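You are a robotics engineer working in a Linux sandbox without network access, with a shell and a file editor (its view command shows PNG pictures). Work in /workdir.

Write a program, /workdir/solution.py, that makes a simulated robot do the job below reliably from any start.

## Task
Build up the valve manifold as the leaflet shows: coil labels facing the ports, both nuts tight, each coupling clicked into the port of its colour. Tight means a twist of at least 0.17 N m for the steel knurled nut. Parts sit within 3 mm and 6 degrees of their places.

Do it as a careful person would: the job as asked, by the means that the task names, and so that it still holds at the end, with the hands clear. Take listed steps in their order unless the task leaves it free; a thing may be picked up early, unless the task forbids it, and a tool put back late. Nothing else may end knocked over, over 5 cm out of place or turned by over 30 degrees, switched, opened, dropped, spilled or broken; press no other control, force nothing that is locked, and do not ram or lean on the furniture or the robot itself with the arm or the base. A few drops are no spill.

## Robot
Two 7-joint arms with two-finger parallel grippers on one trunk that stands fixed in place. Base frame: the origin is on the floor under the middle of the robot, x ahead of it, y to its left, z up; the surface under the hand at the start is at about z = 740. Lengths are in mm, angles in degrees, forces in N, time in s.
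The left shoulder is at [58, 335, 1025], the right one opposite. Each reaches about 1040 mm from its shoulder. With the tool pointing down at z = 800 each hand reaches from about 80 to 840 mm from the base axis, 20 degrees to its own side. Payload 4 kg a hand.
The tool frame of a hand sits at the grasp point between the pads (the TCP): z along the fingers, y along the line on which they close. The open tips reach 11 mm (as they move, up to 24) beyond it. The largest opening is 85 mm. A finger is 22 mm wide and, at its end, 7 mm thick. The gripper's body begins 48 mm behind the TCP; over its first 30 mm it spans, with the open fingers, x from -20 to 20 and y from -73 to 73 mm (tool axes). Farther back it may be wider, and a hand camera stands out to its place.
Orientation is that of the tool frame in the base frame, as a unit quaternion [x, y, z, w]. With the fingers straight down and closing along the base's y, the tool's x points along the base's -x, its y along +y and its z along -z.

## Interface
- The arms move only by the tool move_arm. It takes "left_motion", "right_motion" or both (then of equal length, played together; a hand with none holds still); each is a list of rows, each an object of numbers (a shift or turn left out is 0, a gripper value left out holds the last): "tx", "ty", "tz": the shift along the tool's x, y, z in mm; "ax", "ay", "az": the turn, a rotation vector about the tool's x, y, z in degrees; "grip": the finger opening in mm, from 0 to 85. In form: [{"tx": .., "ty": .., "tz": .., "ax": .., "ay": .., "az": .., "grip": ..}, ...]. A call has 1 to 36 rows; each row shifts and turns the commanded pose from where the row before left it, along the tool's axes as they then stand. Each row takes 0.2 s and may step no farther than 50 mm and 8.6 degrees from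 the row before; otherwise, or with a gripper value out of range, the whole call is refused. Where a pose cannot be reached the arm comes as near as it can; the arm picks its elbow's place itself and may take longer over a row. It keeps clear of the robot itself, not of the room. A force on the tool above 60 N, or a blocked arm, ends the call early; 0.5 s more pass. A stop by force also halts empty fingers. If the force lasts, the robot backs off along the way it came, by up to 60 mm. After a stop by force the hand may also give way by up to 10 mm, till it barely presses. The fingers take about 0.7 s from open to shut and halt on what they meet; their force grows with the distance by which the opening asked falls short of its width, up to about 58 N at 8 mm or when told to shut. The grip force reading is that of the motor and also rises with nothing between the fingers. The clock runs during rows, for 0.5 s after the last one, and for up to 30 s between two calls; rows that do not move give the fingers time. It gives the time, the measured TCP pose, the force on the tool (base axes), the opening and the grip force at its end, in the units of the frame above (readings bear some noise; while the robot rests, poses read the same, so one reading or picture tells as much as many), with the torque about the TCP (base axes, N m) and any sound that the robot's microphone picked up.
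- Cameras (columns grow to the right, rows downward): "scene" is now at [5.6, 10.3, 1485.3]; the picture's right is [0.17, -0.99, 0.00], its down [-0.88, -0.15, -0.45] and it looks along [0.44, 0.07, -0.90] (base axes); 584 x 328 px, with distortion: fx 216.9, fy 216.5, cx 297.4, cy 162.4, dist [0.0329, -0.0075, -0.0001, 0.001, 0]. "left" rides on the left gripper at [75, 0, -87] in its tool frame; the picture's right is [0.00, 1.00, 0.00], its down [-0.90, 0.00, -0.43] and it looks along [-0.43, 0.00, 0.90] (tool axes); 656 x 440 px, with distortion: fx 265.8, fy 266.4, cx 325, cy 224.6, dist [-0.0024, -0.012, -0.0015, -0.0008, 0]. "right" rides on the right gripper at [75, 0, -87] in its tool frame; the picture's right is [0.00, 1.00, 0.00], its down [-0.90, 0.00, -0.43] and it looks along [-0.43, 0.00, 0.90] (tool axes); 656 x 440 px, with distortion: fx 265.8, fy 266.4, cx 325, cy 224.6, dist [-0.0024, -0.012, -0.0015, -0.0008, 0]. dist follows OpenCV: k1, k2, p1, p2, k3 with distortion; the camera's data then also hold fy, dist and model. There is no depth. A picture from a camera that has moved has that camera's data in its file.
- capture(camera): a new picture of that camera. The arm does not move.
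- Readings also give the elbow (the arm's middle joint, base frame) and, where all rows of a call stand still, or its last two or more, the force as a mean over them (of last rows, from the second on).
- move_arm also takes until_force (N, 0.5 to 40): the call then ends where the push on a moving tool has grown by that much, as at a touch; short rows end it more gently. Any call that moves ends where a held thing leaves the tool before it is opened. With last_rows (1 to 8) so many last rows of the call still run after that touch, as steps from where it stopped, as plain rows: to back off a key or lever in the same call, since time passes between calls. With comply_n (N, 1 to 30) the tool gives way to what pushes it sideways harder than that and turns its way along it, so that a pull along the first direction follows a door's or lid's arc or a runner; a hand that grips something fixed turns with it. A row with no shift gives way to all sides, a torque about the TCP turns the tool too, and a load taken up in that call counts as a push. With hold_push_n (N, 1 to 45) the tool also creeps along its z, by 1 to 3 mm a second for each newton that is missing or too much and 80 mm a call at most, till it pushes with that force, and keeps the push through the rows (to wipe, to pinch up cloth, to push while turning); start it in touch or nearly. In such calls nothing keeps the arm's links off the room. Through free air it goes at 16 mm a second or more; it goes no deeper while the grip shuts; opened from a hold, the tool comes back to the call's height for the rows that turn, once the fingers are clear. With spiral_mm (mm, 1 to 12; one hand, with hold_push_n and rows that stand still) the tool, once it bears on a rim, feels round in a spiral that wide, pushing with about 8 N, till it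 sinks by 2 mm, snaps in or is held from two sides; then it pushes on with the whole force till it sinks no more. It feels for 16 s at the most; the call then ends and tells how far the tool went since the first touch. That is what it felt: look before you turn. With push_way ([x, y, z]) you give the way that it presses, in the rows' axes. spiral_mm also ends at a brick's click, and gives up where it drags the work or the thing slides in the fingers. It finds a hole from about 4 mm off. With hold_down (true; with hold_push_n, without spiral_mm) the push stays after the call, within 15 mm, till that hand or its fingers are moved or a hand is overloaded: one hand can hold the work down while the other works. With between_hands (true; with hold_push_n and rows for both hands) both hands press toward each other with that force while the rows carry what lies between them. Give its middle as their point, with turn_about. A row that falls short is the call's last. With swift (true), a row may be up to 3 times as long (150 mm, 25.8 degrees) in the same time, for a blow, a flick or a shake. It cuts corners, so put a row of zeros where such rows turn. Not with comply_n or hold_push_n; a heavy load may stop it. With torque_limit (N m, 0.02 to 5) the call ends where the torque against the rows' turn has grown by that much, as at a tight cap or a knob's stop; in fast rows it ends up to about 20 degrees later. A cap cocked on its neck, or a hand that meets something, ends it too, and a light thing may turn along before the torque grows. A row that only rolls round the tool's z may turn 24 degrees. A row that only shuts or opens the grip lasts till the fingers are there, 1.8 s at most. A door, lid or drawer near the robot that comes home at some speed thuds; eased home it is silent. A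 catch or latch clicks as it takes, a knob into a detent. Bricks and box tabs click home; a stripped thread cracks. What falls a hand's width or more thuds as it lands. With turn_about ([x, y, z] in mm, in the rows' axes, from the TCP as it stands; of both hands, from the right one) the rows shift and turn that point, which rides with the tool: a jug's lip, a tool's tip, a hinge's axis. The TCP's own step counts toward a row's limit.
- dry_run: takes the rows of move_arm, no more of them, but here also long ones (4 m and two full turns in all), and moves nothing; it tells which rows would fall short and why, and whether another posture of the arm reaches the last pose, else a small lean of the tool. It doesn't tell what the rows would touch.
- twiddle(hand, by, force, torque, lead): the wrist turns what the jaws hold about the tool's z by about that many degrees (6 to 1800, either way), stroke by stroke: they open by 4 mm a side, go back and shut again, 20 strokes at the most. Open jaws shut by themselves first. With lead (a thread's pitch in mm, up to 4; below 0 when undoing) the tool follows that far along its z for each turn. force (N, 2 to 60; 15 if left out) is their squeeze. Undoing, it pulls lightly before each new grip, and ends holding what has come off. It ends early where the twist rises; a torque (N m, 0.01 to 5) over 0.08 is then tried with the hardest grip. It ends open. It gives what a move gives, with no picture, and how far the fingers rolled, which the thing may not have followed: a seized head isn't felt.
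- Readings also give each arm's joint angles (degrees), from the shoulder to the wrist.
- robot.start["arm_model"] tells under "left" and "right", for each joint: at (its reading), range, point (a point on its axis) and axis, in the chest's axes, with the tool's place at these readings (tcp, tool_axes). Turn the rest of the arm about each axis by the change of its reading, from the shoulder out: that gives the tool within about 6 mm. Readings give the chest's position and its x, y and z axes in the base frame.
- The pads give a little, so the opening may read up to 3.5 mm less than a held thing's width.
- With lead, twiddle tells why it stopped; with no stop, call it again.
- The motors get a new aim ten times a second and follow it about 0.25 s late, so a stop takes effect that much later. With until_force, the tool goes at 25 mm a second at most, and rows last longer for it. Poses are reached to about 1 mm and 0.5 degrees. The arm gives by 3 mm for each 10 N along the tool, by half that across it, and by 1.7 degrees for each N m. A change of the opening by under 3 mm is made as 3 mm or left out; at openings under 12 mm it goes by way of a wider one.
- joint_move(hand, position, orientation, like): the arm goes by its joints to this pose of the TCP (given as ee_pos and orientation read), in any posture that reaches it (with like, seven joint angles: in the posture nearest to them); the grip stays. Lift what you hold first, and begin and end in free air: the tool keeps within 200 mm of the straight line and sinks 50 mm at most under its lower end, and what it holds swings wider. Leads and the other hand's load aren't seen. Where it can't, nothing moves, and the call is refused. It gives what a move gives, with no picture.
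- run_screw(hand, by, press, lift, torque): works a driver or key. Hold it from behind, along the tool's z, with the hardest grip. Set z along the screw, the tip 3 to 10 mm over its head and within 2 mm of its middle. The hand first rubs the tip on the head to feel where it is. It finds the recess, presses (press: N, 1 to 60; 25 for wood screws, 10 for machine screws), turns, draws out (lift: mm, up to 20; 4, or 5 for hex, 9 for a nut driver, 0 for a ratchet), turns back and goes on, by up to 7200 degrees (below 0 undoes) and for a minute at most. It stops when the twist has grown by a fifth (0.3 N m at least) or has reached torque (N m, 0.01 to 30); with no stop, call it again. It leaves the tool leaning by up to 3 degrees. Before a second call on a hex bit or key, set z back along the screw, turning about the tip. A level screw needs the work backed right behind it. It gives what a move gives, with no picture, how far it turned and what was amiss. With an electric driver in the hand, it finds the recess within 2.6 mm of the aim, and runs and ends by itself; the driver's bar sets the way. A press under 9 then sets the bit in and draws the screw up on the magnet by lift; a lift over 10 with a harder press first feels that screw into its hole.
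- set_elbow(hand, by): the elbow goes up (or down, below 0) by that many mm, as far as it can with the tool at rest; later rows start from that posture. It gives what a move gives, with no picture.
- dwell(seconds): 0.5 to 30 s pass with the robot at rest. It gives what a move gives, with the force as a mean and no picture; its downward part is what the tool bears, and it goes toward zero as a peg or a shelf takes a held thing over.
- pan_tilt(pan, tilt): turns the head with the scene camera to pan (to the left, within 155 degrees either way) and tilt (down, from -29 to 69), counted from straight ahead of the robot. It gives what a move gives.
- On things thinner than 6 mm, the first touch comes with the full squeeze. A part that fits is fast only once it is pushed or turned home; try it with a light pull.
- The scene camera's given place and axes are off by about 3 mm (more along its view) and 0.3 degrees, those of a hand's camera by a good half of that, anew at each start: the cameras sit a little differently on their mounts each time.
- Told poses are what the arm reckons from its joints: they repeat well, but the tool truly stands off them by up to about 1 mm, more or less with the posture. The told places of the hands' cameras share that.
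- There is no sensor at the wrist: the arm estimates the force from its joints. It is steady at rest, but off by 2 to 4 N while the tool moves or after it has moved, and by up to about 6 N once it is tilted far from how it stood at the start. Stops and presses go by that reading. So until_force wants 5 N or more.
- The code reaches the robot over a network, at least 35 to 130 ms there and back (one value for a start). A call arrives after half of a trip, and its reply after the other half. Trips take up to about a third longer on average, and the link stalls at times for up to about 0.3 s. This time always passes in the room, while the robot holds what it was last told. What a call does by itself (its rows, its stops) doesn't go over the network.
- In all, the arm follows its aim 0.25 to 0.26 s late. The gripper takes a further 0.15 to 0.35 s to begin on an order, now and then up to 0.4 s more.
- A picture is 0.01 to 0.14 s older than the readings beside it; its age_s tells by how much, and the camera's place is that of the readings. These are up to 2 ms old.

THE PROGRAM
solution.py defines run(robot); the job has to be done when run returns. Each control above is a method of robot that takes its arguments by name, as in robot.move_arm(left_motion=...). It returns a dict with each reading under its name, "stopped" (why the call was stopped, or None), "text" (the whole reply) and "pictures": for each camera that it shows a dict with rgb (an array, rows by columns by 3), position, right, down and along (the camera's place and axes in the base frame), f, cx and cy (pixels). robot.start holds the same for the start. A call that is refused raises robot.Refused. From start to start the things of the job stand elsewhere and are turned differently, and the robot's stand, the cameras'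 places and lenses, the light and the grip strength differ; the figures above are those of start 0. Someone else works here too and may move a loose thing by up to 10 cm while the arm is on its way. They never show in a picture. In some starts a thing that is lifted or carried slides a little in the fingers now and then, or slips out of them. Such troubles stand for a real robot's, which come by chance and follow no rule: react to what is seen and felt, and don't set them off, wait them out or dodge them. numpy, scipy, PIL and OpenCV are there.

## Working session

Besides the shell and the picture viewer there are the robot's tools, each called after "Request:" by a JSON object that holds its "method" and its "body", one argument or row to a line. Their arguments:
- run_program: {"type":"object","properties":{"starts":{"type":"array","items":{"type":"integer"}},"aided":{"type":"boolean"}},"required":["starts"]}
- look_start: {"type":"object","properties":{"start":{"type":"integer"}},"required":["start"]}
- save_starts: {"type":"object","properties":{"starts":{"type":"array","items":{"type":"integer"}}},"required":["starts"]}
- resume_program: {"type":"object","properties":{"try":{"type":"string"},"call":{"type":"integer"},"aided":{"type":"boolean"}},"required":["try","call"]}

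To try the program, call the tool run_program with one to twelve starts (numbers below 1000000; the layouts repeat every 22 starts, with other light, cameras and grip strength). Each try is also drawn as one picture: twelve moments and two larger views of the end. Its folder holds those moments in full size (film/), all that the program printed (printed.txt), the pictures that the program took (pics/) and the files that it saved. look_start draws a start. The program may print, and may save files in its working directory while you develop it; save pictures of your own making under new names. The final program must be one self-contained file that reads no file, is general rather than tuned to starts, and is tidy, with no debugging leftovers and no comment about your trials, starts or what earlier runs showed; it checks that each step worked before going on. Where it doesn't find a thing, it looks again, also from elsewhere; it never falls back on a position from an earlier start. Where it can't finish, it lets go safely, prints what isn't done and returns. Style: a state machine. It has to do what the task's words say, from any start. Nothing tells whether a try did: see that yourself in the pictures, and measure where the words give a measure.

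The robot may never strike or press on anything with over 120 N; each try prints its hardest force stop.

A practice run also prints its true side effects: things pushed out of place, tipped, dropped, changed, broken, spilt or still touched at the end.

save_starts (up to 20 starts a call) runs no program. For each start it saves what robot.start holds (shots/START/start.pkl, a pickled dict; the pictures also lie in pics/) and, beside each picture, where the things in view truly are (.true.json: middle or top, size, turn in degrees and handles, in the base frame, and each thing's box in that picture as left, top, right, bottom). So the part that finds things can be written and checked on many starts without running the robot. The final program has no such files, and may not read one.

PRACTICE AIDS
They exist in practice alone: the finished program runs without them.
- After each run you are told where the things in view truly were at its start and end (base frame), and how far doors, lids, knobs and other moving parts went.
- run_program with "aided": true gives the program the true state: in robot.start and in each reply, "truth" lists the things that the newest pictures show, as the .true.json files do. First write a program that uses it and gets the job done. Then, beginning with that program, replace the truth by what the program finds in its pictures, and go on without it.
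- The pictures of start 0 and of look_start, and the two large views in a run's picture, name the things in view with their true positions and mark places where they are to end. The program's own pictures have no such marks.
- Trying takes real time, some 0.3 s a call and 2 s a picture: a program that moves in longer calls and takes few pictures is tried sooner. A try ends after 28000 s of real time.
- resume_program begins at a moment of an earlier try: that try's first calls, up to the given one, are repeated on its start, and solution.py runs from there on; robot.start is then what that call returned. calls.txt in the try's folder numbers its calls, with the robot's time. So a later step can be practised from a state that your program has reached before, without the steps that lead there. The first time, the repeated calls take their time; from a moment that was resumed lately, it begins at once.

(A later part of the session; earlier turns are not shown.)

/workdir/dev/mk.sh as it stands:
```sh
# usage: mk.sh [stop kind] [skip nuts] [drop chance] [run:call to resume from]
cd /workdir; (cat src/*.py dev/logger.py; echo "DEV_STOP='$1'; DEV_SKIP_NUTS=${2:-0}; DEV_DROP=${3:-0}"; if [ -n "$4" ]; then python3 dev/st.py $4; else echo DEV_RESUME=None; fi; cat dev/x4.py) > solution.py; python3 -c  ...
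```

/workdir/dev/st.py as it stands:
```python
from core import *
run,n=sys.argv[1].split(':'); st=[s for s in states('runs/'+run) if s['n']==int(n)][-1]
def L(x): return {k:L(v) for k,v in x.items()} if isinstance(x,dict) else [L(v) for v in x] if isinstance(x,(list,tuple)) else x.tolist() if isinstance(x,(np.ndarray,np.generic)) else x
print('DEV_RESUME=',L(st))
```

```bash
cd /workdir && grep -n -i "hitch\|straighten\|examine" runs/028_start315/log.txt | head -20; head -70 runs/028_start315/log.txt | cut -c1-200
```

```text
2:== examine fit plunger
22:== straighten fit plunger
35:== examine fit plunger
== choose fit plunger
== examine fit plunger
   #1 t=193.1  l {19} p=[420.0,350.8,1008.6] yaw=-210.3 tilt=0.3 F=[0.7,-2.7,2.5] T=[0.51,0.01,0.01] o=18.3 g=0.1 j=[12,10,18,104,-4,68,38] rt=2.2
   #2 t=195.2  r {2} p=[381.8,-590.9,1011.6] yaw=-149.5 tilt=0.3 F=[-0.6,0.4,-0.8] T=[-0.03,-0.07,0.06] o=85.2 g=0.1 j=[-40,17,-1,93,0,70,70] rt=1.4
   #3 t=202.0 joint_move r {position: [491.11,-442.72,947.7],like: [6.95,22.83,39.36,103.35,-29.94,57.64,-49.76],orientation: [-0.67,0.74,-0.01,0.1]} p=[491.0,-442.6,948.0] yaw=84.0 tilt=11.4 F=[1.2,0
   #4 t=208.7 joint_move r {position: [569.81,-335.0,983.96],like: [53.7,29.07,79.52,113.41,-60.08,44.98,-169.03],orientation: [0.37,0.89,0.11,0.23]} p=[569.6,-334.7,983.5] yaw=-40.7 tilt=29.8 F=[2.9,
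   #5 t=211.1  r {9} p=[594.8,-335.6,843.9] yaw=-41.0 tilt=30.2 F=[1.9,0.6,1.0] T=[-0.24,0.21,0.09] o=85.2 g=0.1 j=[36,43,57,120,-95,37,-139] rt=1.3
   #6 capture right pic0
   #7 t=213.7  r {9} p=[558.3,-335.1,985.2] yaw=-41.0 tilt=30.2 F=[2.1,1.2,-0.5] T=[-0.26,0.09,-0.06] o=85.2 g=0.0 j=[55,26,78,115,-57,42,-170] rt=1.3
   #8 t=222.2 joint_move r {position: [612.98,-292.29,948.27],like: [25.46,35.44,39.29,82.96,-28.73,63.05,-15.63],orientation: [0.95,-0.3,0.06,-0.05]} p=[613.3,-292.1,947.6] yaw=-214.2 tilt=8.5 F=[1.2
   #9 t=230.8 joint_move r {position: [669.25,-372.71,981.73],like: [-4.09,45.08,0.08,50.51,-0.06,84.4,139.14],orientation: [0.38,0.92,-0.0,0.0]} p=[669.3,-373.0,981.9] yaw=-45.2 tilt=0.3 F=[-0.4,0.9,
   #10 t=233.1  r {9} p=[669.1,-372.4,841.5] yaw=-44.7 tilt=0.4 F=[0.6,-0.5,0.1] T=[0.1,0.09,0.05] o=85.2 g=0.1 j=[-5,51,-1,65,2,64,138] rt=1.4
   #11 capture right pic1
   #12 t=235.2  r {7} p=[756.9,-268.6,844.6] yaw=-44.0 tilt=14.8 F=[1.6,0.5,0.8] T=[-0.14,0.2,-0.06] o=85.2 g=0.0 j=[4,53,-2,62,0,50,130] rt=1.0
   #13 capture right pic2
   #14 t=237.8  r {9} p=[756.7,-269.0,984.0] yaw=-44.0 tilt=14.8 F=[0.5,0.9,-1.1] T=[-0.15,-0.09,0.0] o=85.2 g=0.1 j=[4,47,-3,48,1,70,130] rt=1.2
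   #15 t=239.8 joint_move r {position: [712.72,-231.5,981.73],like: [8.47,55.61,-0.04,29.14,0.03,95.25,126.5],orientation: [0.38,0.92,-0.0,0.0]} p=[713.0,-231.4,981.4] yaw=-45.0 tilt=0.2 F=[0.3,1.8,0.
   #16 t=242.2  r {9} p=[736.0,-227.6,842.0] yaw=-45.0 tilt=0.2 F=[1.4,1.7,1.6] T=[-0.28,0.11,0.07] o=85.2 g=0.0 j=[8,63,-2,38,2,79,126] rt=1.2
   #17 capture right pic3
 as_seen [666.9,-264.1,756.2] [-0.0,0.2,-0.4]
 SITS False 4 plunger 0.71 [-0.1,-0.6,1.0] [-10.3,4.0,0.1]
== straighten fit plunger
   #18 t=246.5  r {7} p=[666.3,-264.8,862.5] yaw=-75.0 tilt=0.5 F=[-0.5,1.2,-0.8] T=[-0.17,-0.06,-0.1] o=22.0 g=0.1 j=[8,50,4,64,-4,67,101] rt=2.2
   #19 capture right pic4
 review gone: | ok: clam:0.91 nut:0.00
 as_seen [666.9,-264.1,756.3] [-0.0,0.2,-0.2]
   #20 t=248.2  r {5} p=[674.0,-266.1,823.6] yaw=-74.5 tilt=9.6 F=[1.8,1.3,0.5] T=[-0.04,0.24,0.02] o=22.0 g=0.0 j=[5,61,2,48,-6,80,103] rt=0.9
   #21 t=250.2  r {7,until_force: 12.0} p=[674.0,-266.3,802.1] yaw=-74.5 tilt=9.5 F=[1.0,0.6,0.6] T=[0.1,0.22,0.08] o=22.0 g=0.1 j=[5,62,2,49,-6,78,103] rt=1.0
 lower short 0.3 lat [-0.3,0.3]
   #22 t=251.6  r {1} p=[673.9,-266.5,801.7] yaw=-74.6 tilt=10.0 F=[0.4,1.5,0.7] T=[-0.02,0.25,0.19] o=9.9 g=49.0 j=[5,62,2,49,-6,78,103] rt=1.0
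   #23 t=252.7  r {3} p=[667.3,-263.9,803.2] yaw=-75.0 tilt=0.3 F=[1.0,0.6,-0.5] T=[-0.05,0.06,-0.01] o=9.9 g=48.9 j=[8,54,4,66,-3,60,101] rt=0.9
   #24 t=253.9  r {1} p=[667.3,-263.9,803.3] yaw=-75.0 tilt=0.3 F=[0.8,0.9,-0.1] T=[-0.06,0.07,-0.01] o=22.3 g=0.0 j=[8,54,4,66,-3,60,101] rt=0.8
   #25 t=255.7  r {6} p=[667.2,-263.4,863.6] yaw=-75.0 tilt=0.3 F=[1.7,0.3,-0.3] T=[-0.07,0.13,-0.09] o=22.3 g=0.1 j=[8,50,5,63,-4,67,101] rt=0.9
== choose fit plunger
== examine fit plunger
   #26 t=258.5  r {7} p=[735.8,-227.7,841.1] yaw=-45.0 tilt=0.1 F=[1.0,0.6,0.5] T=[-0.12,0.06,-0.08] o=85.2 g=0.1 j=[8,63,-2,38,2,78,126] rt=1.3
   #27 capture right pic5
   #28 t=261.1  r {9} p=[712.7,-232.0,981.4] yaw=-45.0 tilt=0.1 F=[1.4,0.4,0.1] T=[-0.13,0.15,0.05] o=85.2 g=0.1 j=[8,56,-3,29,2,95,126] rt=1.4
   #29 t=263.1 joint_move r {position: [757.4,-269.02,984.68],like: [4.57,46.88,0.04,48.37,-0.86,69.77,130.63],orientation: [0.38,0.92,0.07,0.11]} p=[757.4,-269.0,984.9] yaw=-44.1 tilt=15.1 F=[1.4,2.2
   #30 t=265.5  r {9} p=[757.3,-270.1,844.5] yaw=-44.0 tilt=14.8 F=[1.2,2.0,0.6] T=[-0.34,0.1,-0.01] o=85.2 g=0.1 j=[4,53,-2,62,2,50,129] rt=1.2
   #31 capture right pic6
   #32 t=267.6  r {7} p=[669.2,-372.6,842.0] yaw=-44.9 tilt=0.2 F=[1.3,0.1,-1.2] T=[0.03,0.08,0.03] o=85.2 g=0.0 j=[-5,51,-2,64,2,64,138] rt=1.1
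   #33 capture right pic7
   #34 t=270.2  r {9} p=[669.1,-372.6,981.6] yaw=-44.9 tilt=0.2 F=[1.5,1.6,-0.5] T=[-0.2,0.2,0.12] o=85.2 g=0.0 j=[-5,45,-3,50,2,85,138] rt=1.3
   #35 t=277.7 joint_move r {position: [440.0,-220.0,1010.56],like: [16.74,14.52,0.0,96.36,-0.0,69.12,3.25],orientation: [0.98,0.17,-0.0,0.0]} p=[440.2,-220.2,1010.7] yaw=-159.7 tilt=0.3 F=[1.4,0.7,-0
   #36 t=287.1 joint_move r {position: [569.81,-335.0,983.96],like: [53.7,29.07,79.52,113.41,-60.08,44.98,-169.03],orientation: [0.37,0.89,0.11,0.23]} p=[569.9,-334.5,983.8] yaw=-40.9 tilt=30.0 F=[2.9
   #37 t=289.5  r {9} p=[593.8,-336.3,844.3] yaw=-41.0 tilt=30.3 F=[0.6,1.8,-1.4] T=[-0.22,-0.05,0.08] o=85.2 g=0.0 j=[36,43,58,120,-95,38,-139] rt=1.2
   #38 capture right pic8
 as_seen [667.2,-264.1,756.4] [0.3,0.2,-0.1]
 SITS True 4 plunger 0.68 [-0.2,0.0,-0.3] [0.6,-1.0,-0.0]
== choose fit core tube
 plan 3s core tube[411.4,-121.3,765.6]/0:0.00 home=True  right w15 lean 0/0 cost 0.2,1.7 to [667.0,-156.3,812.6]
== approach fit core tube
   #39 t=300.0  r {22} p=[410.5,-121.8,848.4] yaw=75.0 tilt=0.4 F=[1.5,0.3,1.4] T=[0.02,0.1,-0.11] o=34.4 g=0.0 j=[65,36,51,112,-37,50,-100] rt=4.8
   #40 capture right pic9
 review gone: | ok: coil:0.87 core:0.83 gree:0.00
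 pinpoint core tube[411.9,-121.0,765.8]/0:0.83 moved [-0.0,-0.1,0.3]
   #41 t=302.6  r {9,until_force: 12.0} p=[411.7,-121.6,813.3] yaw=75.0 tilt=0.3 F=[0.0,0.9,-0.6] T=[-0.18,-0.03,-0.09] o=34.4 g=0.1 j=[62,40,47,113,-41,46,-96] rt=1.2
 lower short 0.4 lat [-0.2,-0.6]
   #42 capture right pic10
 pinpoint core tube[411.8,-121.3,766.1]/0:0.80 moved [-0.1,-0.2,0.3]
   #43 t=304.4  r {6,until_force: 12.0} p=[411.7,-121.3,788.6] yaw=75.1 tilt=0.1 F=[0.7,1.0,0.7] T=[-0.06,-0.01,-0.01] o=34.4 g=0.1 j=[60,42,44,114,-44,42,-94] rt=1.0
 lower short 0.4 lat [-0.1,-0.0]
   #44 capture right pic11
 pinpoint core tube[411.7,-121.4,766.5]/0:0.79 moved [-0.1,-0.1,0.4]
== grasp fit core tube
   #45 t=305.9  r {1} p=[411.7,-121.2,788.7] yaw=75.1 tilt=0.1 F=[0.3,0.9,0.8] T=[-0.05,-0.04,-0.02] o=14.9 g=48.3 j=[60,42,44,114,-44,42,-94] rt=1.1
   #46 t=307.7  r {6} p=[411.6,-121.3,848.6] yaw=75.0 tilt=0.2 F=[0.5,1.5,0.2] T=[-0.16,-0.04,-0.03] o=14.9 g=48.7 j=[65,36,51,112,-36,50,-100] rt=2.0
== carry fit core tube
   #47 t=310.5  r {11} p=[666.9,-155.7,872.9] yaw=60.0 tilt=0.1 F=[1.1,0.1,-1.5] T=[0.04,0.09,-0.16] o=14.9 g=48.5 j=[35,58,49,57,-41,80,-114] rt=3.5
```

```bash
cd /workdir && cat src/50_arm.py
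```

```text
# ---------------------------------------------------------------- the arms

ROW_KEYS = ("tx", "ty", "tz", "ax", "ay", "az")
ROW_TURN = 8.2
MOST_ROWS = 36
MOST_STRAIN = 4.5
TOUCH = 12.0                        # N


class Hitch(Exception):
    """A step did not go as planned."""


class Refusal(Hitch):
    """The robot would not take a call."""


def lean_and_spin(pose):
    """A tool's orientation as a spin about the vertical followed by a lean (a level rotation vector)."""
    lean = unit(np.cross(-Z, pose[:3, 2])) * angle(-Z, pose[:3, 2])
    return lean, heading((turn(-lean) @ pose @ DOWN)[:3, 0])


def tool_pose(position, lean, spin):
    return shift(*position) @ turn(lean) @ turn(spin * Z) @ DOWN


def straight(start, goal, step):
    """Poses along the straight way from start to goal, each at most one row from the last."""
    move, rotation = goal[:3, 3] - start[:3, 3], rotvec(inverse(start) @ goal)
    count = int(max(1, np.ceil(norm(move) / step), np.ceil(norm(rotation) / ROW_TURN)))
    return [shift(*move * k / count) @ start @ turn(rotation * k / count) for k in range(1, count + 1)]


class Kinematics:
    """Foresees an arm's postures. With all joints at zero it stands straight up; they twist and bend by turns."""

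    SWIVELS = np.radians([0, -12, 12, -25, 25, -40, 40])[:, None]

    def __init__(self, model, chest):
        self.chest = chest
        self.at, self.limits, self.points, self.axes = (np.array(model[key], float)
                                                        for key in ("at", "range", "point", "axis"))
        self.limits[[3, 5], 0] = 8            # elbow and wrist stay bent
        self.tool = shift(*model["tcp"])
        self.tool[:3, :3] = Rotation.from_matrix(np.transpose(model["tool_axes"])).as_matrix()
        self.shoulder = apply(chest, self.points[1])
        self.upper, self.fore, self.hand = norm(np.diff([*self.points[[1, 3, 5]], model["tcp"]], axis=0), axis=1)
        self.upright, rates, _ = self.forward(np.zeros(7))
        self.signs = np.sign(rates[3:].sum(0))
        self.lane = [-np.inf, np.inf]         # the range of y that elbow, wrist and tool keep to

    def forward(self, joints):
        """The tool's pose, its rates of change with the joints, and the places of elbow, wrist and tool."""
        frame, points, axes = self.chest, [], []
        for point, axis, change in zip(self.points, self.axes, joints - self.at):
            points.append(apply(frame, point))
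            axes.append(frame[:3, :3] @ axis)
            link = turn(axis * change)
            link[:3, 3] = point - link[:3, :3] @ point
            frame = frame @ link
        tool = frame @ self.tool
        rates = np.vstack([np.radians(np.cross(axes, tool[:3, 3] - points)).T, np.transpose(axes)])
        return tool, rates, np.array([points[3], points[5], tool[:3, 3]])

    def stray(self, places):
        """How far elbow, wrist and tool lie outside the arm's lane. The elbow, which is hard to foresee,
        keeps further in, and off the neck."""
        stray = np.maximum(self.lane[0] - places[..., 1], places[..., 1] - self.lane[1])
        stray[..., 0] = np.maximum(stray[..., 0] + 30, 200 - norm(places[..., 0, :2], axis=-1))
        return stray

    def follow(self, joints, poses):
        """The joints after these poses, each reached with the least joint motion; None if the arm would bind."""
        tool, rates, places = self.forward(joints)
        leeway = np.maximum(0, self.stray(places) + 3)
        low, high = np.minimum(self.limits[:, 0] + 4, joints - 1), np.maximum(self.limits[:, 1] - 4, joints + 1)
        for pose in poses:
            before = joints
            for _ in range(3):
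                error = np.r_[pose[:3, 3] - tool[:3, 3], rotvec(pose @ inverse(tool))]
                if norm(error) < 0.5:
                    break
                joints = joints + rates.T @ np.linalg.solve(rates @ rates.T + 1e-4 * np.eye(6), error)
                tool, rates, places = self.forward(joints)
            if (joints < low).any() or (joints > high).any() or np.abs(joints - before).max() > 14:
                return None
            if places[0, 2] < self.shoulder[2] or (self.stray(places) > leeway).any():
                return None
        return joints

    def strain(self, joints):
        """How awkward postures are: near a joint's end, stretched, with a straight wrist or a swung elbow."""
        spare = np.minimum(joints - self.limits[:, 0], self.limits[:, 1] - joints)
        return ((np.maximum(0, (22, 20, 22, 12, 22, 14, 20) - spare) ** 2).sum(-1) / 40
                + (np.maximum(0, (12, 32, 32) - joints[..., 1::2]) ** 2).sum(-1) / 70 + (joints[..., 2] / 75) ** 2)

    def wrist(self, pose):
        """Where the wrist is, from the shoulder."""
        return pose[:3, 3] - self.hand * pose[:3, 2] - self.shoulder

    def raised(self, joints, pose, height):
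        """The joints after going straight up from a pose; None if the arm would bind."""
        return self.follow(joints, straight(pose, shift(z=height) @ pose, 20))

    def posture(self, pose):
        """The strain and the joints of the easiest posture with the elbow up; the strain is inf out of reach."""
        wrist = self.wrist(pose)
        span, out = norm(wrist), unit(wrist)
        if not 260 < span < self.upper + self.fore - 5:
            return np.inf, None
        along = (self.upper ** 2 + span ** 2 - self.fore ** 2) / (2 * span)
        up = unit(Z - out * out[2])
        bulge = up * np.cos(self.SWIVELS) + np.cross(out, up) * np.sin(self.SWIVELS)
        elbow = along * out + np.sqrt(self.upper ** 2 - along ** 2) * bulge
        hinge = np.cross(bulge, out)
        upper, fore = (np.stack([np.cross(hinge, z), hinge, z], -1) for z in (unit(elbow), unit(wrist - elbow)))
        hand = fore.transpose(0, 2, 1) @ pose[:3, :3] @ self.upright[:3, :3].T
        joints = np.c_[twist_bend_twist(upper), [angle(elbow[0], wrist - elbow[0])] * len(elbow), twist_bend_twist(hand)]
        joints = wrap(joints * self.signs)
        stray = self.stray(np.stack(np.broadcast_arrays(self.shoulder + elbow, self.shoulder + wrist, pose[:3, 3]), 1))
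        strain = self.strain(joints) + (np.maximum(0, stray + 28) ** 2).sum(1) / 60
        return strain.min(), joints[strain.argmin()]


def twist_bend_twist(frames):
    return np.degrees([np.arctan2(frames[:, 1, 2], frames[:, 0, 2]), np.arccos(np.clip(frames[:, 2, 2], -1, 1)),
                       np.arctan2(frames[:, 2, 1], -frames[:, 2, 0])]).T


class Link:
    """The robot, and its newest readings."""

    def __init__(self, robot):
        self.robot, self.readings = robot, dict(robot.start)

    def call(self, control, **arguments):
        try:
            reply = getattr(self.robot, control)(**arguments)
        except self.robot.Refused as refusal:
            raise Refusal(f"{control} was refused: {refusal}") from None
        self.readings.update(reply)
        return reply


class Arm:
    def __init__(self, link, name):
        self.link, self.name = link, name
        chest = shift(*link.readings["chest position"])
        chest[:3, :3] = np.transpose(link.readings["chest axes"])
        self.kinematics = Kinematics(link.readings["arm_model"][name], chest)
        self.side = np.sign(self.kinematics.shoulder[1])
        self.camera = Body(None, MOUNT)        # in the tool's frame
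        self.aim = self.pose                   # where the rows given so far have sent the tool

    def reading(self, what):
        return np.array(self.link.readings[f"{self.name}_{what}"], float)

    @property
    def pose(self):
        pose = shift(*self.reading("ee_pos"))
        pose[:3, :3] = Rotation.from_quat(self.reading("orientation")).as_matrix()
        return pose

    @property
    def joints(self):
        return self.reading("joint angles")

    @property
    def opening(self):
        return float(np.clip(self.reading("opening"), 0, OPEN + 1))

    def play(self, rows, **options):
        return self.link.call("move_arm", **{f"{self.name}_motion": rows}, **options)

    def follow(self, poses, grip=None, **options):
        """Sends the tool through the poses; returns why it was stopped, or None."""
        rows = []
        for pose in poses:
            step, self.aim = inverse(self.aim) @ pose, pose
            rows.append(dict(zip(ROW_KEYS, np.r_[step[:3, 3], rotvec(step)].round(4).tolist())))
        if grip is not None:
            rows[0]["grip"] = float(grip)
        for first in range(0, len(rows), MOST_ROWS):
            stopped = self.play(rows[first:first + MOST_ROWS], **options)["stopped"]
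            if stopped:
                self.aim = self.pose
                return stopped
        return None

    def glide(self, poses, **options):
        """Moves through free air and comes to rest. The joints stick a little, so a small miss is only half believed."""
        stopped = self.follow(poses + poses[-1:], **options)
        if stopped:
            raise Hitch(f"the {self.name} hand was stopped: {stopped}")
        miss = inverse(self.aim) @ self.pose
        miss = np.r_[miss[:3, 3], rotvec(miss)]
        self.aim = self.aim @ twist(miss * (0.5 if norm(miss) < 2 else 1))

    def move(self, goal, step=25.0, **options):
        self.glide(straight(self.aim, goal, step), **options)

    def lift(self, height):
        self.move(shift(z=height) @ self.aim, step=12)

    def lower(self, goal, step):
        """Goes over the goal and down to it, or till the hand touches something; returns how far short it stays."""
        above = shift(z=self.aim[2, 3] - goal[2, 3]) @ goal
        stopped = self.follow(straight(self.aim, above, step) + straight(above, goal, step), until_force=TOUCH)
        if stopped and "as much as was asked" not in stopped:
            raise Hitch(f"the {self.name} hand was stopped: {stopped}")
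        return self.pose[2, 3] - goal[2, 3]

    def push(self, most):
        """Pushes along the tool in small steps, up to that force, and eases off; tells whether something snapped in.

        The arm yields sideways under the load, so each step also sets the tool back on its line.
        What still sticks at the full force is rocked a little."""
        line, idle = self.pose, self.reading("contact_force")
        for _ in range(24):
            miss = inverse(self.pose) @ line
            stopped = self.follow([self.aim @ twist((miss[0, 3], miss[1, 3], 2.5, *rotvec(miss)))])
            snapped = "snap" in self.link.readings["text"]
            if snapped or stopped or norm(self.reading("contact_force") - idle) > most:
                break
        if not snapped and not stopped:
            self.follow([self.aim @ shift(*nudge) for radius in (1.2, 2.2) for nudge in ring(radius, 10)])
            snapped = "snap" in self.link.readings["text"]
        eased = line @ shift(z=(inverse(line) @ self.pose)[2, 3])
        self.follow(straight(self.aim, eased, 25) + [eased] * 2)
        return snapped

    def twiddle(self, degrees, torque):
        """Turns a nut down; returns how far the fingers rolled, and whether its twist rose to the torque."""
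        text = self.link.call("twiddle", hand=self.name, by=float(degrees), torque=torque, lead=THREAD_PITCH)["text"]
        self.aim = self.pose
        rolled = re.search(r"fingers rolled: (-?[\d.]+)", text)
        return float(rolled[1]) if rolled else 0.0, "rose to the torque" in text

    def swing(self, goal, joints):
        """Goes by the joints, into the given posture; in two legs where one of them has to turn very far."""
        if np.abs(joints - self.joints).max() > 175:
            halfway = (joints + self.joints) / 2
            self.swing(self.kinematics.forward(halfway)[0], halfway)
        reply = self.link.call("joint_move", hand=self.name, position=goal[:3, 3].tolist(), like=joints.tolist(),
                               orientation=Rotation.from_matrix(goal[:3, :3]).as_quat().tolist())
        self.aim = self.pose
        if reply["stopped"]:
            raise Hitch(f"the {self.name} hand was stopped: {reply['stopped']}")

    def grip(self, opening):
        self.play([{"grip": float(np.clip(opening, 0, OPEN))}])

    def look(self, load=None):
        picture = self.link.call("capture", camera=self.name)["pictures"][self.name]
        return View(picture, self.camera, self.pose, self.opening, load)
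```

```bash
cd /workdir && bash dev/mk.sh "red coupling" 0 0 027_start312:415 && grep -n "== \|Hitch" runs/027_start312/log.txt | tail -50
```

```text
812:Hitch: the green coupling did not click
813:== recover click in green coupling
814:== search click in green coupling
815:== press click in green coupling
842:== examine click in green coupling
858:Hitch: the green coupling stands 4.0 mm over its seat
859:== recover click in green coupling
860:== search click in green coupling
861:== press click in green coupling
888:== verify click in green coupling
892:== choose fit red coupling
894:== identify fit red coupling
913:Hitch: the red coupling is not where it was
914:== recover fit red coupling
915:== search fit red coupling
937:== search fit red coupling
938:== choose fit red coupling
940:== identify fit red coupling
950:== choose fit red coupling
952:== approach fit red coupling
967:== grasp fit red coupling
970:== carry fit red coupling
973:Hitch: joint_move was refused: it found no way there; nothing moved
974:== recover fit red coupling
975:== carry fit red coupling
979:== put_down fit red coupling
989:== search fit red coupling
1015:== search fit red coupling
1016:== choose fit red coupling
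1018:== identify fit red coupling
1028:== choose fit red coupling
1030:== approach fit red coupling
1043:== grasp fit red coupling
1046:== carry fit red coupling
1051:== insert fit red coupling
1059:== verify fit red coupling
1063:== press click in red coupling
1084:== verify click in red coupling
1088:== choose fit blue coupling
1090:== identify fit blue coupling
1100:== choose fit blue coupling
1102:== approach fit blue coupling
1115:== grasp fit blue coupling
1118:== carry fit blue coupling
1124:== insert fit blue coupling
1132:== verify fit blue coupling
1136:== press click in blue coupling
1160:== verify click in blue coupling
1164:== inspect check the assembly 
1191:== finish  
```

Request:
{"method": "resume_program", "body": {
  "try": "027_start312",
  "call": 415,
  "aided": true
}}

```text
start 312: the program ran to its end; ended at 1189 s after 73 calls; force stops 1, the hardest at 60 N; side effects: none; picture: runs/029_start312/film.png
truly, at the start (base frame, mm): valve plunger middle [399.0, 75.0, 758.0], turned -153.0 degrees; brass core tube middle [664.0, -59.0, 765.0], turned 48.0 degrees; black solenoid coil middle [657.0, -387.0, 758.0], turned 118.0 degrees; valve plunger middle [676.0, -264.0, 758.0], turned -19.0 degrees; brass core tube middle [473.0, -162.0, 765.0], turned 158.0 degrees; black solenoid coil middle [777.0, -440.0, 758.0], turned -15.0 degrees; valve plunger middle [525.0, 160.0, 758.0], turned 131.0 degrees; brass core tube middle [623.0, 199.0, 765.0], turned -32.0 degrees; black solenoid coil middle [413.0, -288.0, 758.0], turned 13.0 degrees; red clamp bar middle [710.0, -230.0, 746.0], turned -90.0 degrees; blue outlet coupling middle [479.0, -277.0, 748.0], turned -62.0 degrees; red outlet coupling middle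 [519.0, -137.0, 748.0], turned 69.0 degrees; green outlet coupling middle [419.0, -101.0, 748.0], turned -180.0 degrees; steel knurled nut middle [655.0, -508.0, 748.0], turned 158.0 degrees; steel knurled nut middle [724.0, -370.0, 748.0], turned 79.0 degrees; valve parts holder middle [555.0, 45.0, 749.0], turned -90.0 degrees
truly, at the end (base frame, mm): valve plunger middle [617.0, -156.0, 774.0], turned 162.0 degrees; brass core tube middle [617.0, -210.0, 790.0], turned 49.0 degrees; black solenoid coil middle [623.0, -156.0, 788.0], turned -90.0 degrees; valve plunger middle [617.0, -210.0, 774.0], turned -18.0 degrees; brass core tube middle [617.0, -156.0, 790.0], turned 158.0 degrees; black solenoid coil middle [623.0, -264.0, 788.0], turned -90.0 degrees; valve plunger middle [617.0, -264.0, 774.0], turned 176.0 degrees; brass core tube middle [616.0, -264.0, 790.0], turned -122.0 degrees; black solenoid coil middle [624.0, -210.0, 788.0], turned -90.0 degrees; red clamp bar middle [618.0, -211.0, 812.0], turned -90.0 degrees; blue outlet coupling middle [479.0, -277.0, 748.0], turned -62.0 degrees; red outlet coupling middle [519.0, -137.0, 748.0], turned 69.0 degrees; green outlet coupling middle [573.0, -264.0, 781.0], turned 168.0 degrees; steel knurled nut middle [617.0, -112.0, 827.0], turned -158.0 degrees; steel knurled nut middle [617.0, -308.0, 826.0], turned 75.0 degrees; valve parts holder middle [555.0, 45.0, 749.0], turned -90.0 degrees
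tasks left 5 hitches 2
```

```bash
cd /workdir && cut -c1-190 runs/029_start312/log.txt | sed 's/ j=\[[^]]*\]//' | head -110
```

```text
== press click in green coupling
   #1 t=1108.8  r {29} p=[572.5,-263.5,885.5] yaw=-180.0 tilt=0.2 F=[-0.4,1.1,-0.6] T=[-0.03,0.02,0.01] o=24.5 g=0.1 rt=3.9
   #2 capture right pic0
 review gone: | ok: red :0.44 blue:0.35
 as_seen [573.0,-263.5,766.8] [0.6,0.8,0.3]
   #3 t=1110.6  r {5} p=[572.3,-263.6,848.4] yaw=-180.0 tilt=0.3 F=[-1.9,2.4,-0.9] T=[-0.17,-0.2,-0.02] o=24.5 g=0.1 rt=0.9
   #4 t=1112.6  r {7,until_force: 12.0} p=[572.4,-263.0,825.7] yaw=-180.0 tilt=0.3 F=[-0.4,0.4,-1.1] T=[0.05,-0.03,0.01] o=24.5 g=0.0 rt=1.1
 lower short -0.7 lat [-0.6,0.5]
   #5 t=1114.0  r {1} p=[572.8,-263.1,825.6] yaw=-180.0 tilt=0.4 F=[-0.6,-0.1,-0.2] T=[0.15,-0.05,0.0] o=7.7 g=48.4 rt=1.2
   #6 t=1115.0  r {2} p=[572.8,-263.1,825.6] yaw=-180.0 tilt=0.4 F=[-0.7,0.0,-0.3] T=[0.16,-0.07,0.0] o=7.7 g=48.3 rt=1.0
   #7 t=1115.8  r {1} p=[572.8,-263.1,825.6] yaw=-180.0 tilt=0.4 F=[-1.7,-0.3,3.2] T=[0.13,-0.01,-0.01] o=7.7 g=48.4 rt=0.8
   #8 t=1116.5  r {1} p=[573.1,-263.2,825.4] yaw=-180.0 tilt=0.3 F=[-3.4,-0.6,8.4] T=[0.12,0.0,0.01] o=7.7 g=48.6 rt=0.8
   #9 t=1117.3  r {1} p=[574.5,-262.9,825.3] yaw=-180.0 tilt=0.5 F=[-3.2,-1.6,10.8] T=[0.22,-0.09,-0.01] o=7.7 g=48.8 rt=0.8
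   #10 t=1118.1  r {1} p=[574.7,-262.9,825.2] yaw=-179.9 tilt=0.7 F=[-2.0,-0.4,14.1] T=[0.14,-0.22,-0.01] o=7.7 g=49.0 rt=0.8
   #11 t=1118.9  r {1} p=[573.7,-262.7,823.4] yaw=-180.0 tilt=0.8 F=[0.7,0.3,14.6] T=[0.06,-0.19,-0.03] o=7.7 g=48.3 rt=0.8
   #12 t=1119.6  r {1} p=[573.9,-262.7,823.4] yaw=-179.9 tilt=0.4 F=[2.9,1.9,18.2] T=[0.01,-0.08,-0.05] o=7.7 g=49.4 rt=0.8
   #13 t=1120.4  r {1} p=[573.7,-262.6,823.4] yaw=-180.0 tilt=0.5 F=[2.5,2.0,23.1] T=[-0.11,-0.06,-0.04] o=7.7 g=48.8 rt=0.8
   #14 t=1121.2  r {1} p=[573.7,-262.7,823.4] yaw=-179.9 tilt=0.6 F=[1.5,2.9,26.6] T=[-0.08,-0.02,-0.03] o=7.7 g=48.4 rt=0.7
   #15 t=1122.0  r {1} p=[572.2,-263.2,821.6] yaw=-180.3 tilt=0.3 F=[1.5,2.2,24.7] T=[-0.06,-0.09,0.03] o=7.7 g=48.7 rt=0.8
   #16 t=1122.8  r {1} p=[572.2,-263.3,821.5] yaw=-179.8 tilt=0.3 F=[-0.7,1.6,29.7] T=[0.04,0.01,0.01] o=7.7 g=48.7 rt=0.8
   #17 t=1123.5  r {1} p=[572.7,-263.3,821.2] yaw=-180.2 tilt=0.3 F=[-2.9,0.9,34.5] T=[-0.08,0.05,0.05] o=7.7 g=48.8 rt=0.8
   #18 t=1124.3  r {1} p=[572.5,-263.4,821.0] yaw=-179.7 tilt=0.7 F=[-3.2,-0.8,39.6] T=[0.1,0.1,0.03] o=7.7 g=48.5 rt=0.8
   #19 t=1125.1  r {1} p=[572.8,-263.3,820.9] yaw=-180.1 tilt=0.4 F=[-5.6,-1.1,43.1] T=[0.09,-0.06,0.07] o=7.7 g=48.7 rt=0.9
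   #20 t=1125.9  r {1} p=[572.9,-263.5,820.9] yaw=-180.0 tilt=0.4 F=[-8.5,-1.8,47.8] T=[0.04,-0.17,0.09] o=7.7 g=48.3 rt=0.8
   #21 t=1126.7  r {1} p=[572.9,-263.5,820.9] yaw=-180.0 tilt=0.3 F=[-10.1,-2.9,51.7] T=[-0.01,-0.13,0.08] o=7.7 g=48.1 rt=0.9
   #22 t=1131.2  r {20} p=[573.2,-263.6,820.6] yaw=-180.2 tilt=0.3 F=[-11.3,-4.5,52.4] T=[-0.21,0.04,0.07] o=7.7 g=48.6 rt=5.0
   #23 t=1132.6  r {4} p=[572.1,-264.1,820.5] yaw=-180.2 tilt=0.3 F=[-2.3,0.9,1.2] T=[-0.3,0.04,0.09] o=7.7 g=48.5 rt=1.7
   #24 t=1133.8  r {1} p=[572.1,-263.2,820.6] yaw=-180.2 tilt=0.3 F=[-0.4,1.1,-1.3] T=[-0.03,-0.07,0.1] o=24.8 g=0.0 rt=1.0
   #25 t=1135.6  r {6} p=[572.3,-262.3,880.8] yaw=-180.2 tilt=0.3 F=[-1.5,0.7,-0.2] T=[0.06,-0.14,0.03] o=24.8 g=0.1 rt=1.0
Hitch: the green coupling did not click
== recover click in green coupling
== search click in green coupling
== press click in green coupling
   #26 t=1137.0  r {4} p=[571.9,-264.9,885.9] yaw=-179.7 tilt=0.3 F=[0.4,0.3,-0.7] T=[0.13,0.11,0.02] o=24.8 g=0.0 rt=0.8
   #27 capture right pic1
 review gone: | ok: red :0.44 blue:0.46
 as_seen [572.8,-263.7,766.8] [0.4,0.6,0.3]
   #28 t=1138.9  r {5} p=[572.6,-263.6,848.0] yaw=-180.2 tilt=0.3 F=[-0.8,1.0,-0.4] T=[-0.13,-0.23,0.01] o=24.8 g=0.0 rt=0.9
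   #29 t=1140.9  r {7,until_force: 12.0} p=[572.6,-263.8,826.2] yaw=-179.8 tilt=0.2 F=[-0.6,1.2,-2.0] T=[-0.16,-0.06,0.07] o=24.8 g=0.0 rt=1.0
 lower short -0.2 lat [-0.2,-0.1]
   #30 t=1142.3  r {1} p=[572.6,-263.8,826.4] yaw=-179.8 tilt=0.2 F=[-0.2,1.0,-1.9] T=[-0.16,-0.01,0.09] o=6.3 g=47.4 rt=1.0
   #31 t=1143.2  r {2} p=[572.6,-263.8,826.5] yaw=-179.8 tilt=0.2 F=[-0.4,1.0,-1.9] T=[-0.16,0.0,0.07] o=6.3 g=47.4 rt=0.8
   #32 t=1144.0  r {1} p=[572.5,-263.8,826.5] yaw=-179.8 tilt=0.2 F=[-1.5,0.8,1.7] T=[-0.16,0.03,0.06] o=6.3 g=47.4 rt=0.7
   #33 t=1144.8  r {1} p=[572.5,-263.7,826.5] yaw=-179.8 tilt=0.2 F=[-3.2,0.5,7.2] T=[-0.16,0.09,0.06] o=6.3 g=47.4 rt=0.7
   #34 t=1145.6  r {1} p=[572.7,-263.7,826.5] yaw=-179.8 tilt=0.3 F=[-6.0,0.4,10.9] T=[-0.18,0.16,0.06] o=6.3 g=47.7 rt=0.7
   #35 t=1146.4  r {1} p=[572.7,-263.7,826.4] yaw=-179.8 tilt=0.3 F=[-6.2,0.0,16.1] T=[-0.18,0.18,0.06] o=6.3 g=47.6 rt=0.8
   #36 t=1147.2  r {1} p=[572.7,-263.6,826.4] yaw=-179.8 tilt=0.3 F=[-7.1,-0.2,19.2] T=[-0.21,0.2,0.05] o=6.3 g=47.4 rt=0.8
   #37 t=1147.9  r {1} p=[573.2,-263.8,826.3] yaw=-179.8 tilt=0.2 F=[-9.1,0.2,24.3] T=[-0.12,0.17,0.08] o=6.3 g=47.2 rt=0.8
   #38 t=1148.7  r {1} p=[573.3,-263.8,826.3] yaw=-179.8 tilt=0.2 F=[-8.7,0.0,27.0] T=[-0.11,0.15,0.09] o=6.3 g=47.7 rt=0.8
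   #39 t=1149.5  r {1} p=[573.5,-263.7,826.2] yaw=-179.8 tilt=0.4 F=[-7.8,-0.9,29.3] T=[-0.05,0.16,0.08] o=6.3 g=47.6 rt=0.8
   #40 t=1150.3  r {1} p=[573.6,-263.5,826.2] yaw=-179.8 tilt=0.5 F=[-8.5,-0.8,34.5] T=[-0.14,0.07,0.08] o=6.3 g=47.6 rt=0.8
   #41 t=1151.1  r {1} p=[573.5,-263.5,826.2] yaw=-179.7 tilt=0.6 F=[-7.5,-0.1,37.4] T=[-0.15,0.15,0.1] o=6.3 g=47.3 rt=0.7
   #42 t=1151.8  r {1} p=[573.7,-263.5,826.1] yaw=-180.0 tilt=0.4 F=[-8.4,1.4,43.0] T=[-0.18,0.02,0.15] o=6.3 g=47.4 rt=0.9
   #43 t=1152.6  r {1} p=[573.9,-263.8,826.2] yaw=-179.8 tilt=0.3 F=[-7.8,1.1,46.6] T=[-0.12,0.08,0.08] o=6.3 g=47.9 rt=0.8
   #44 t=1153.4  r {1} p=[573.7,-263.8,826.1] yaw=-179.7 tilt=0.3 F=[-7.9,0.8,51.8] T=[-0.16,-0.17,0.07] o=6.3 g=47.6 rt=0.8
   #45 t=1158.0  r {20} p=[573.9,-263.8,825.9] yaw=-179.7 tilt=0.6 F=[-11.8,-1.5,52.8] T=[-0.27,-0.15,0.1] o=6.3 g=47.6 rt=4.6
   #46 t=1159.4  r {4} p=[572.9,-263.6,826.1] yaw=-179.7 tilt=0.4 F=[-3.0,-0.2,0.0] T=[0.14,-0.42,0.05] o=6.3 g=47.9 rt=1.6
   #47 t=1160.6  r {1} p=[572.9,-263.6,826.1] yaw=-179.7 tilt=0.4 F=[-2.8,-0.2,-0.2] T=[0.11,-0.39,0.06] o=24.8 g=0.1 rt=0.9
   #48 t=1162.4  r {6} p=[572.9,-264.1,886.9] yaw=-179.7 tilt=0.4 F=[0.3,0.3,-0.2] T=[0.08,0.15,0.01] o=24.8 g=0.0 rt=1.1
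Hitch: the green coupling did not click
== recover click in green coupling
== search click in green coupling
== press click in green coupling
   #49 t=1163.8  r {4} p=[572.3,-264.3,886.1] yaw=-180.0 tilt=0.3 F=[-0.9,0.5,-0.6] T=[0.04,-0.09,-0.05] o=24.8 g=0.0 rt=0.8
   #50 capture right pic2
 review gone: | ok: red :0.40 blue:0.42
 as_seen [572.8,-263.3,766.7] [0.5,1.0,0.2]
   #51 t=1165.5  r {5} p=[572.5,-263.3,847.4] yaw=-180.0 tilt=0.3 F=[-0.3,0.3,-0.4] T=[-0.01,-0.04,0.01] o=24.8 g=0.1 rt=0.9
   #52 t=1167.5  r {7,until_force: 12.0} p=[572.9,-263.1,826.0] yaw=-180.0 tilt=0.2 F=[-1.5,1.4,-0.8] T=[-0.23,-0.24,-0.03] o=24.8 g=0.0 rt=1.1
 lower short -0.3 lat [0.1,0.2]
   #53 t=1168.9  r {1} p=[572.9,-263.1,826.1] yaw=-180.0 tilt=0.3 F=[-1.8,0.7,-0.5] T=[-0.13,-0.27,-0.02] o=6.3 g=48.1 rt=1.0
   #54 t=1170.0  r {2} p=[572.9,-263.1,826.1] yaw=-180.0 tilt=0.3 F=[-2.0,0.8,-0.4] T=[-0.12,-0.28,-0.03] o=6.3 g=48.1 rt=1.0
   #55 t=1170.8  r {1} p=[572.9,-263.1,826.1] yaw=-180.0 tilt=0.3 F=[-3.0,0.6,3.2] T=[-0.15,-0.22,-0.03] o=6.3 g=47.9 rt=0.7
   #56 t=1171.6  r {1} p=[572.9,-263.1,826.1] yaw=-180.0 tilt=0.2 F=[-4.7,0.2,8.4] T=[-0.14,-0.16,-0.02] o=6.3 g=48.5 rt=0.8
   #57 t=1172.4  r {1} p=[572.9,-263.1,826.1] yaw=-180.0 tilt=0.3 F=[-5.9,0.0,12.0] T=[-0.16,-0.12,-0.03] o=6.3 g=48.0 rt=0.7
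   #58 t=1173.2  r {1} p=[572.9,-263.0,826.1] yaw=-180.0 tilt=0.3 F=[-7.6,-0.3,17.3] T=[-0.18,-0.07,-0.03] o=6.3 g=47.6 rt=0.7
   #59 t=1174.0  r {1} p=[573.4,-263.0,826.1] yaw=-180.0 tilt=0.0 F=[-8.0,-1.7,20.2] T=[-0.01,0.02,-0.01] o=6.3 g=48.0 rt=0.8
   #60 t=1174.7  r {1} p=[573.5,-263.3,825.9] yaw=-180.0 tilt=0.6 F=[-8.9,-1.1,24.6] T=[-0.14,-0.07,-0.02] o=6.3 g=47.5 rt=0.8
   #61 t=1175.5  r {1} p=[573.7,-263.0,825.9] yaw=-180.0 tilt=0.5 F=[-8.6,-1.0,26.7] T=[-0.14,-0.08,-0.02] o=6.3 g=47.7 rt=0.8
   #62 t=1176.3  r {1} p=[573.8,-263.0,825.9] yaw=-179.9 tilt=0.6 F=[-8.3,-0.2,31.4] T=[-0.21,-0.03,0.02] o=6.3 g=47.7 rt=0.8
   #63 t=1177.0  r {1} p=[574.0,-263.1,825.8] yaw=-179.9 tilt=0.6 F=[-8.1,-0.4,35.0] T=[-0.23,-0.05,0.01] o=6.3 g=47.5 rt=0.8
   #64 t=1177.8  r {1} p=[574.3,-263.1,825.8] yaw=-180.5 tilt=0.4 F=[-7.1,-2.1,37.3] T=[0.0,-0.04,0.0] o=6.3 g=48.0 rt=0.8
   #65 t=1178.6  r {1} p=[574.3,-263.2,825.8] yaw=-180.0 tilt=0.5 F=[-7.1,-2.5,41.8] T=[-0.02,-0.24,-0.08] o=6.3 g=47.8 rt=0.8
   #66 t=1179.4  r {1} p=[574.3,-263.2,825.7] yaw=-179.9 tilt=0.6 F=[-6.1,-1.3,45.0] T=[-0.07,-0.16,-0.04] o=6.3 g=47.5 rt=0.8
   #67 t=1180.2  r {1} p=[574.4,-263.2,825.7] yaw=-179.9 tilt=0.3 F=[-5.5,-1.5,49.8] T=[-0.08,-0.31,-0.04] o=6.3 g=47.6 rt=0.8
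   #68 t=1180.9  r {1} p=[574.3,-263.1,825.6] yaw=-179.9 tilt=0.4 F=[-5.4,-1.8,52.9] T=[-0.09,-0.35,-0.04] o=6.3 g=47.6 rt=0.7
   #69 t=1184.6  r {20} p=[571.2,-264.1,820.8] yaw=-179.8 tilt=0.3 F=[-1.7,0.9,-2.1] T=[-0.03,0.08,-0.02] o=6.6 g=48.0 rt=3.7 heard: snap stops so far: 1, the hardest 
   #70 t=1185.8  r {3} p=[571.5,-264.1,820.8] yaw=-179.8 tilt=0.5 F=[-5.4,-0.2,1.8] T=[-0.04,0.13,0.0] o=6.6 g=48.2 rt=1.2 stops so far: 1, the hardest at 60 N
   #71 t=1187.4  r {1} p=[571.5,-264.1,820.8] yaw=-179.8 tilt=0.5 F=[0.0,0.4,-0.5] T=[-0.02,-0.01,-0.02] o=24.8 g=0.1 rt=1.3 stops so far: 1, the hardest at 60 N
   #72 t=1189.2  r {6} p=[573.6,-262.8,880.6] yaw=-179.8 tilt=0.2 F=[-0.1,2.4,-2.9] T=[-0.32,0.02,-0.13] o=24.8 g=0.0 rt=1.0 stops so far: 1, the hardest at 60 N
== verify click in green coupling
   #73 capture right pic3
 as_seen [572.9,-263.5,758.8] [0.5,0.8,0.4]
 SITS True 1 green coupling 0.54 [-0.3,-0.1,0.7] [0.2,-0.2,0.0]
== choose fit red coupling
```

```bash
cd /workdir && cat dev/t_press.py; python3 dev/t_press.py 027 | head -50
```

```text
# per press: the (z,Fz) of the last steps, and how it ended
import re,glob,sys
import numpy as np
for f in sorted(sum([glob.glob(f'runs/{r}*/log.txt') for r in sys.argv[1:]],[])):
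    st=None; P=[]
    for l in open(f):
        if l.startswith('=='):
            st=l.split()[1]
            if st=='press': P.append([l.split()[-2][0],[],0])
        m=re.search(r' ([lr]) \{1\} p=(\[[^]]*\]).* F=(\[[^]]*\]).* o=(\S+)',l)
        if m and st=='press' and float(m[4])<12: P[-1][1].append((eval(m[2]),eval(m[3]))); P[-1][2]+=('snap' in l); P[-1].append(m[1])
    o=[]
    for k,S,snap,*h in P:
        F=np.array([s[1] for s in S]); F=F-F[0]; i=F[:,2].argmax()
        o.append(f"{k}{h[0].upper()}{F[i,2]:.0f}/{np.hypot(*F[i,:2]):.0f}"+('' if snap else f'!z{S[-1][0][2]:.0f}'))
    print(f.split('/')[1][-3:],*o,end=' | ')
312 gR51/7!z821 gR53/4!z826 gR54/6!z826 gR51/2!z826 gR45/1 rR22/4 bR30/4 | 313 gR54/4!z823 gR37/2 rR17/2 bR26/2 | 314 gR33/5 rL32/3 bR23/2 | 315 | 316 gR28/4 rR25/4 bR28/3 | 317 gR28/2 rR31/1 bR32/1 | 318 gR22/2 rR27/1 bR33/1 | 319 gR18/1 rR22/2 bR26/3 | 320 gR27/2 rR22/4 bR17/2 | 321 gR27/2 rR21/2 bR20/1 | 322 gR29/2 rR38/1 bR27/2 | 323 gR29/1 rR27/3 bR23/2 | 
```

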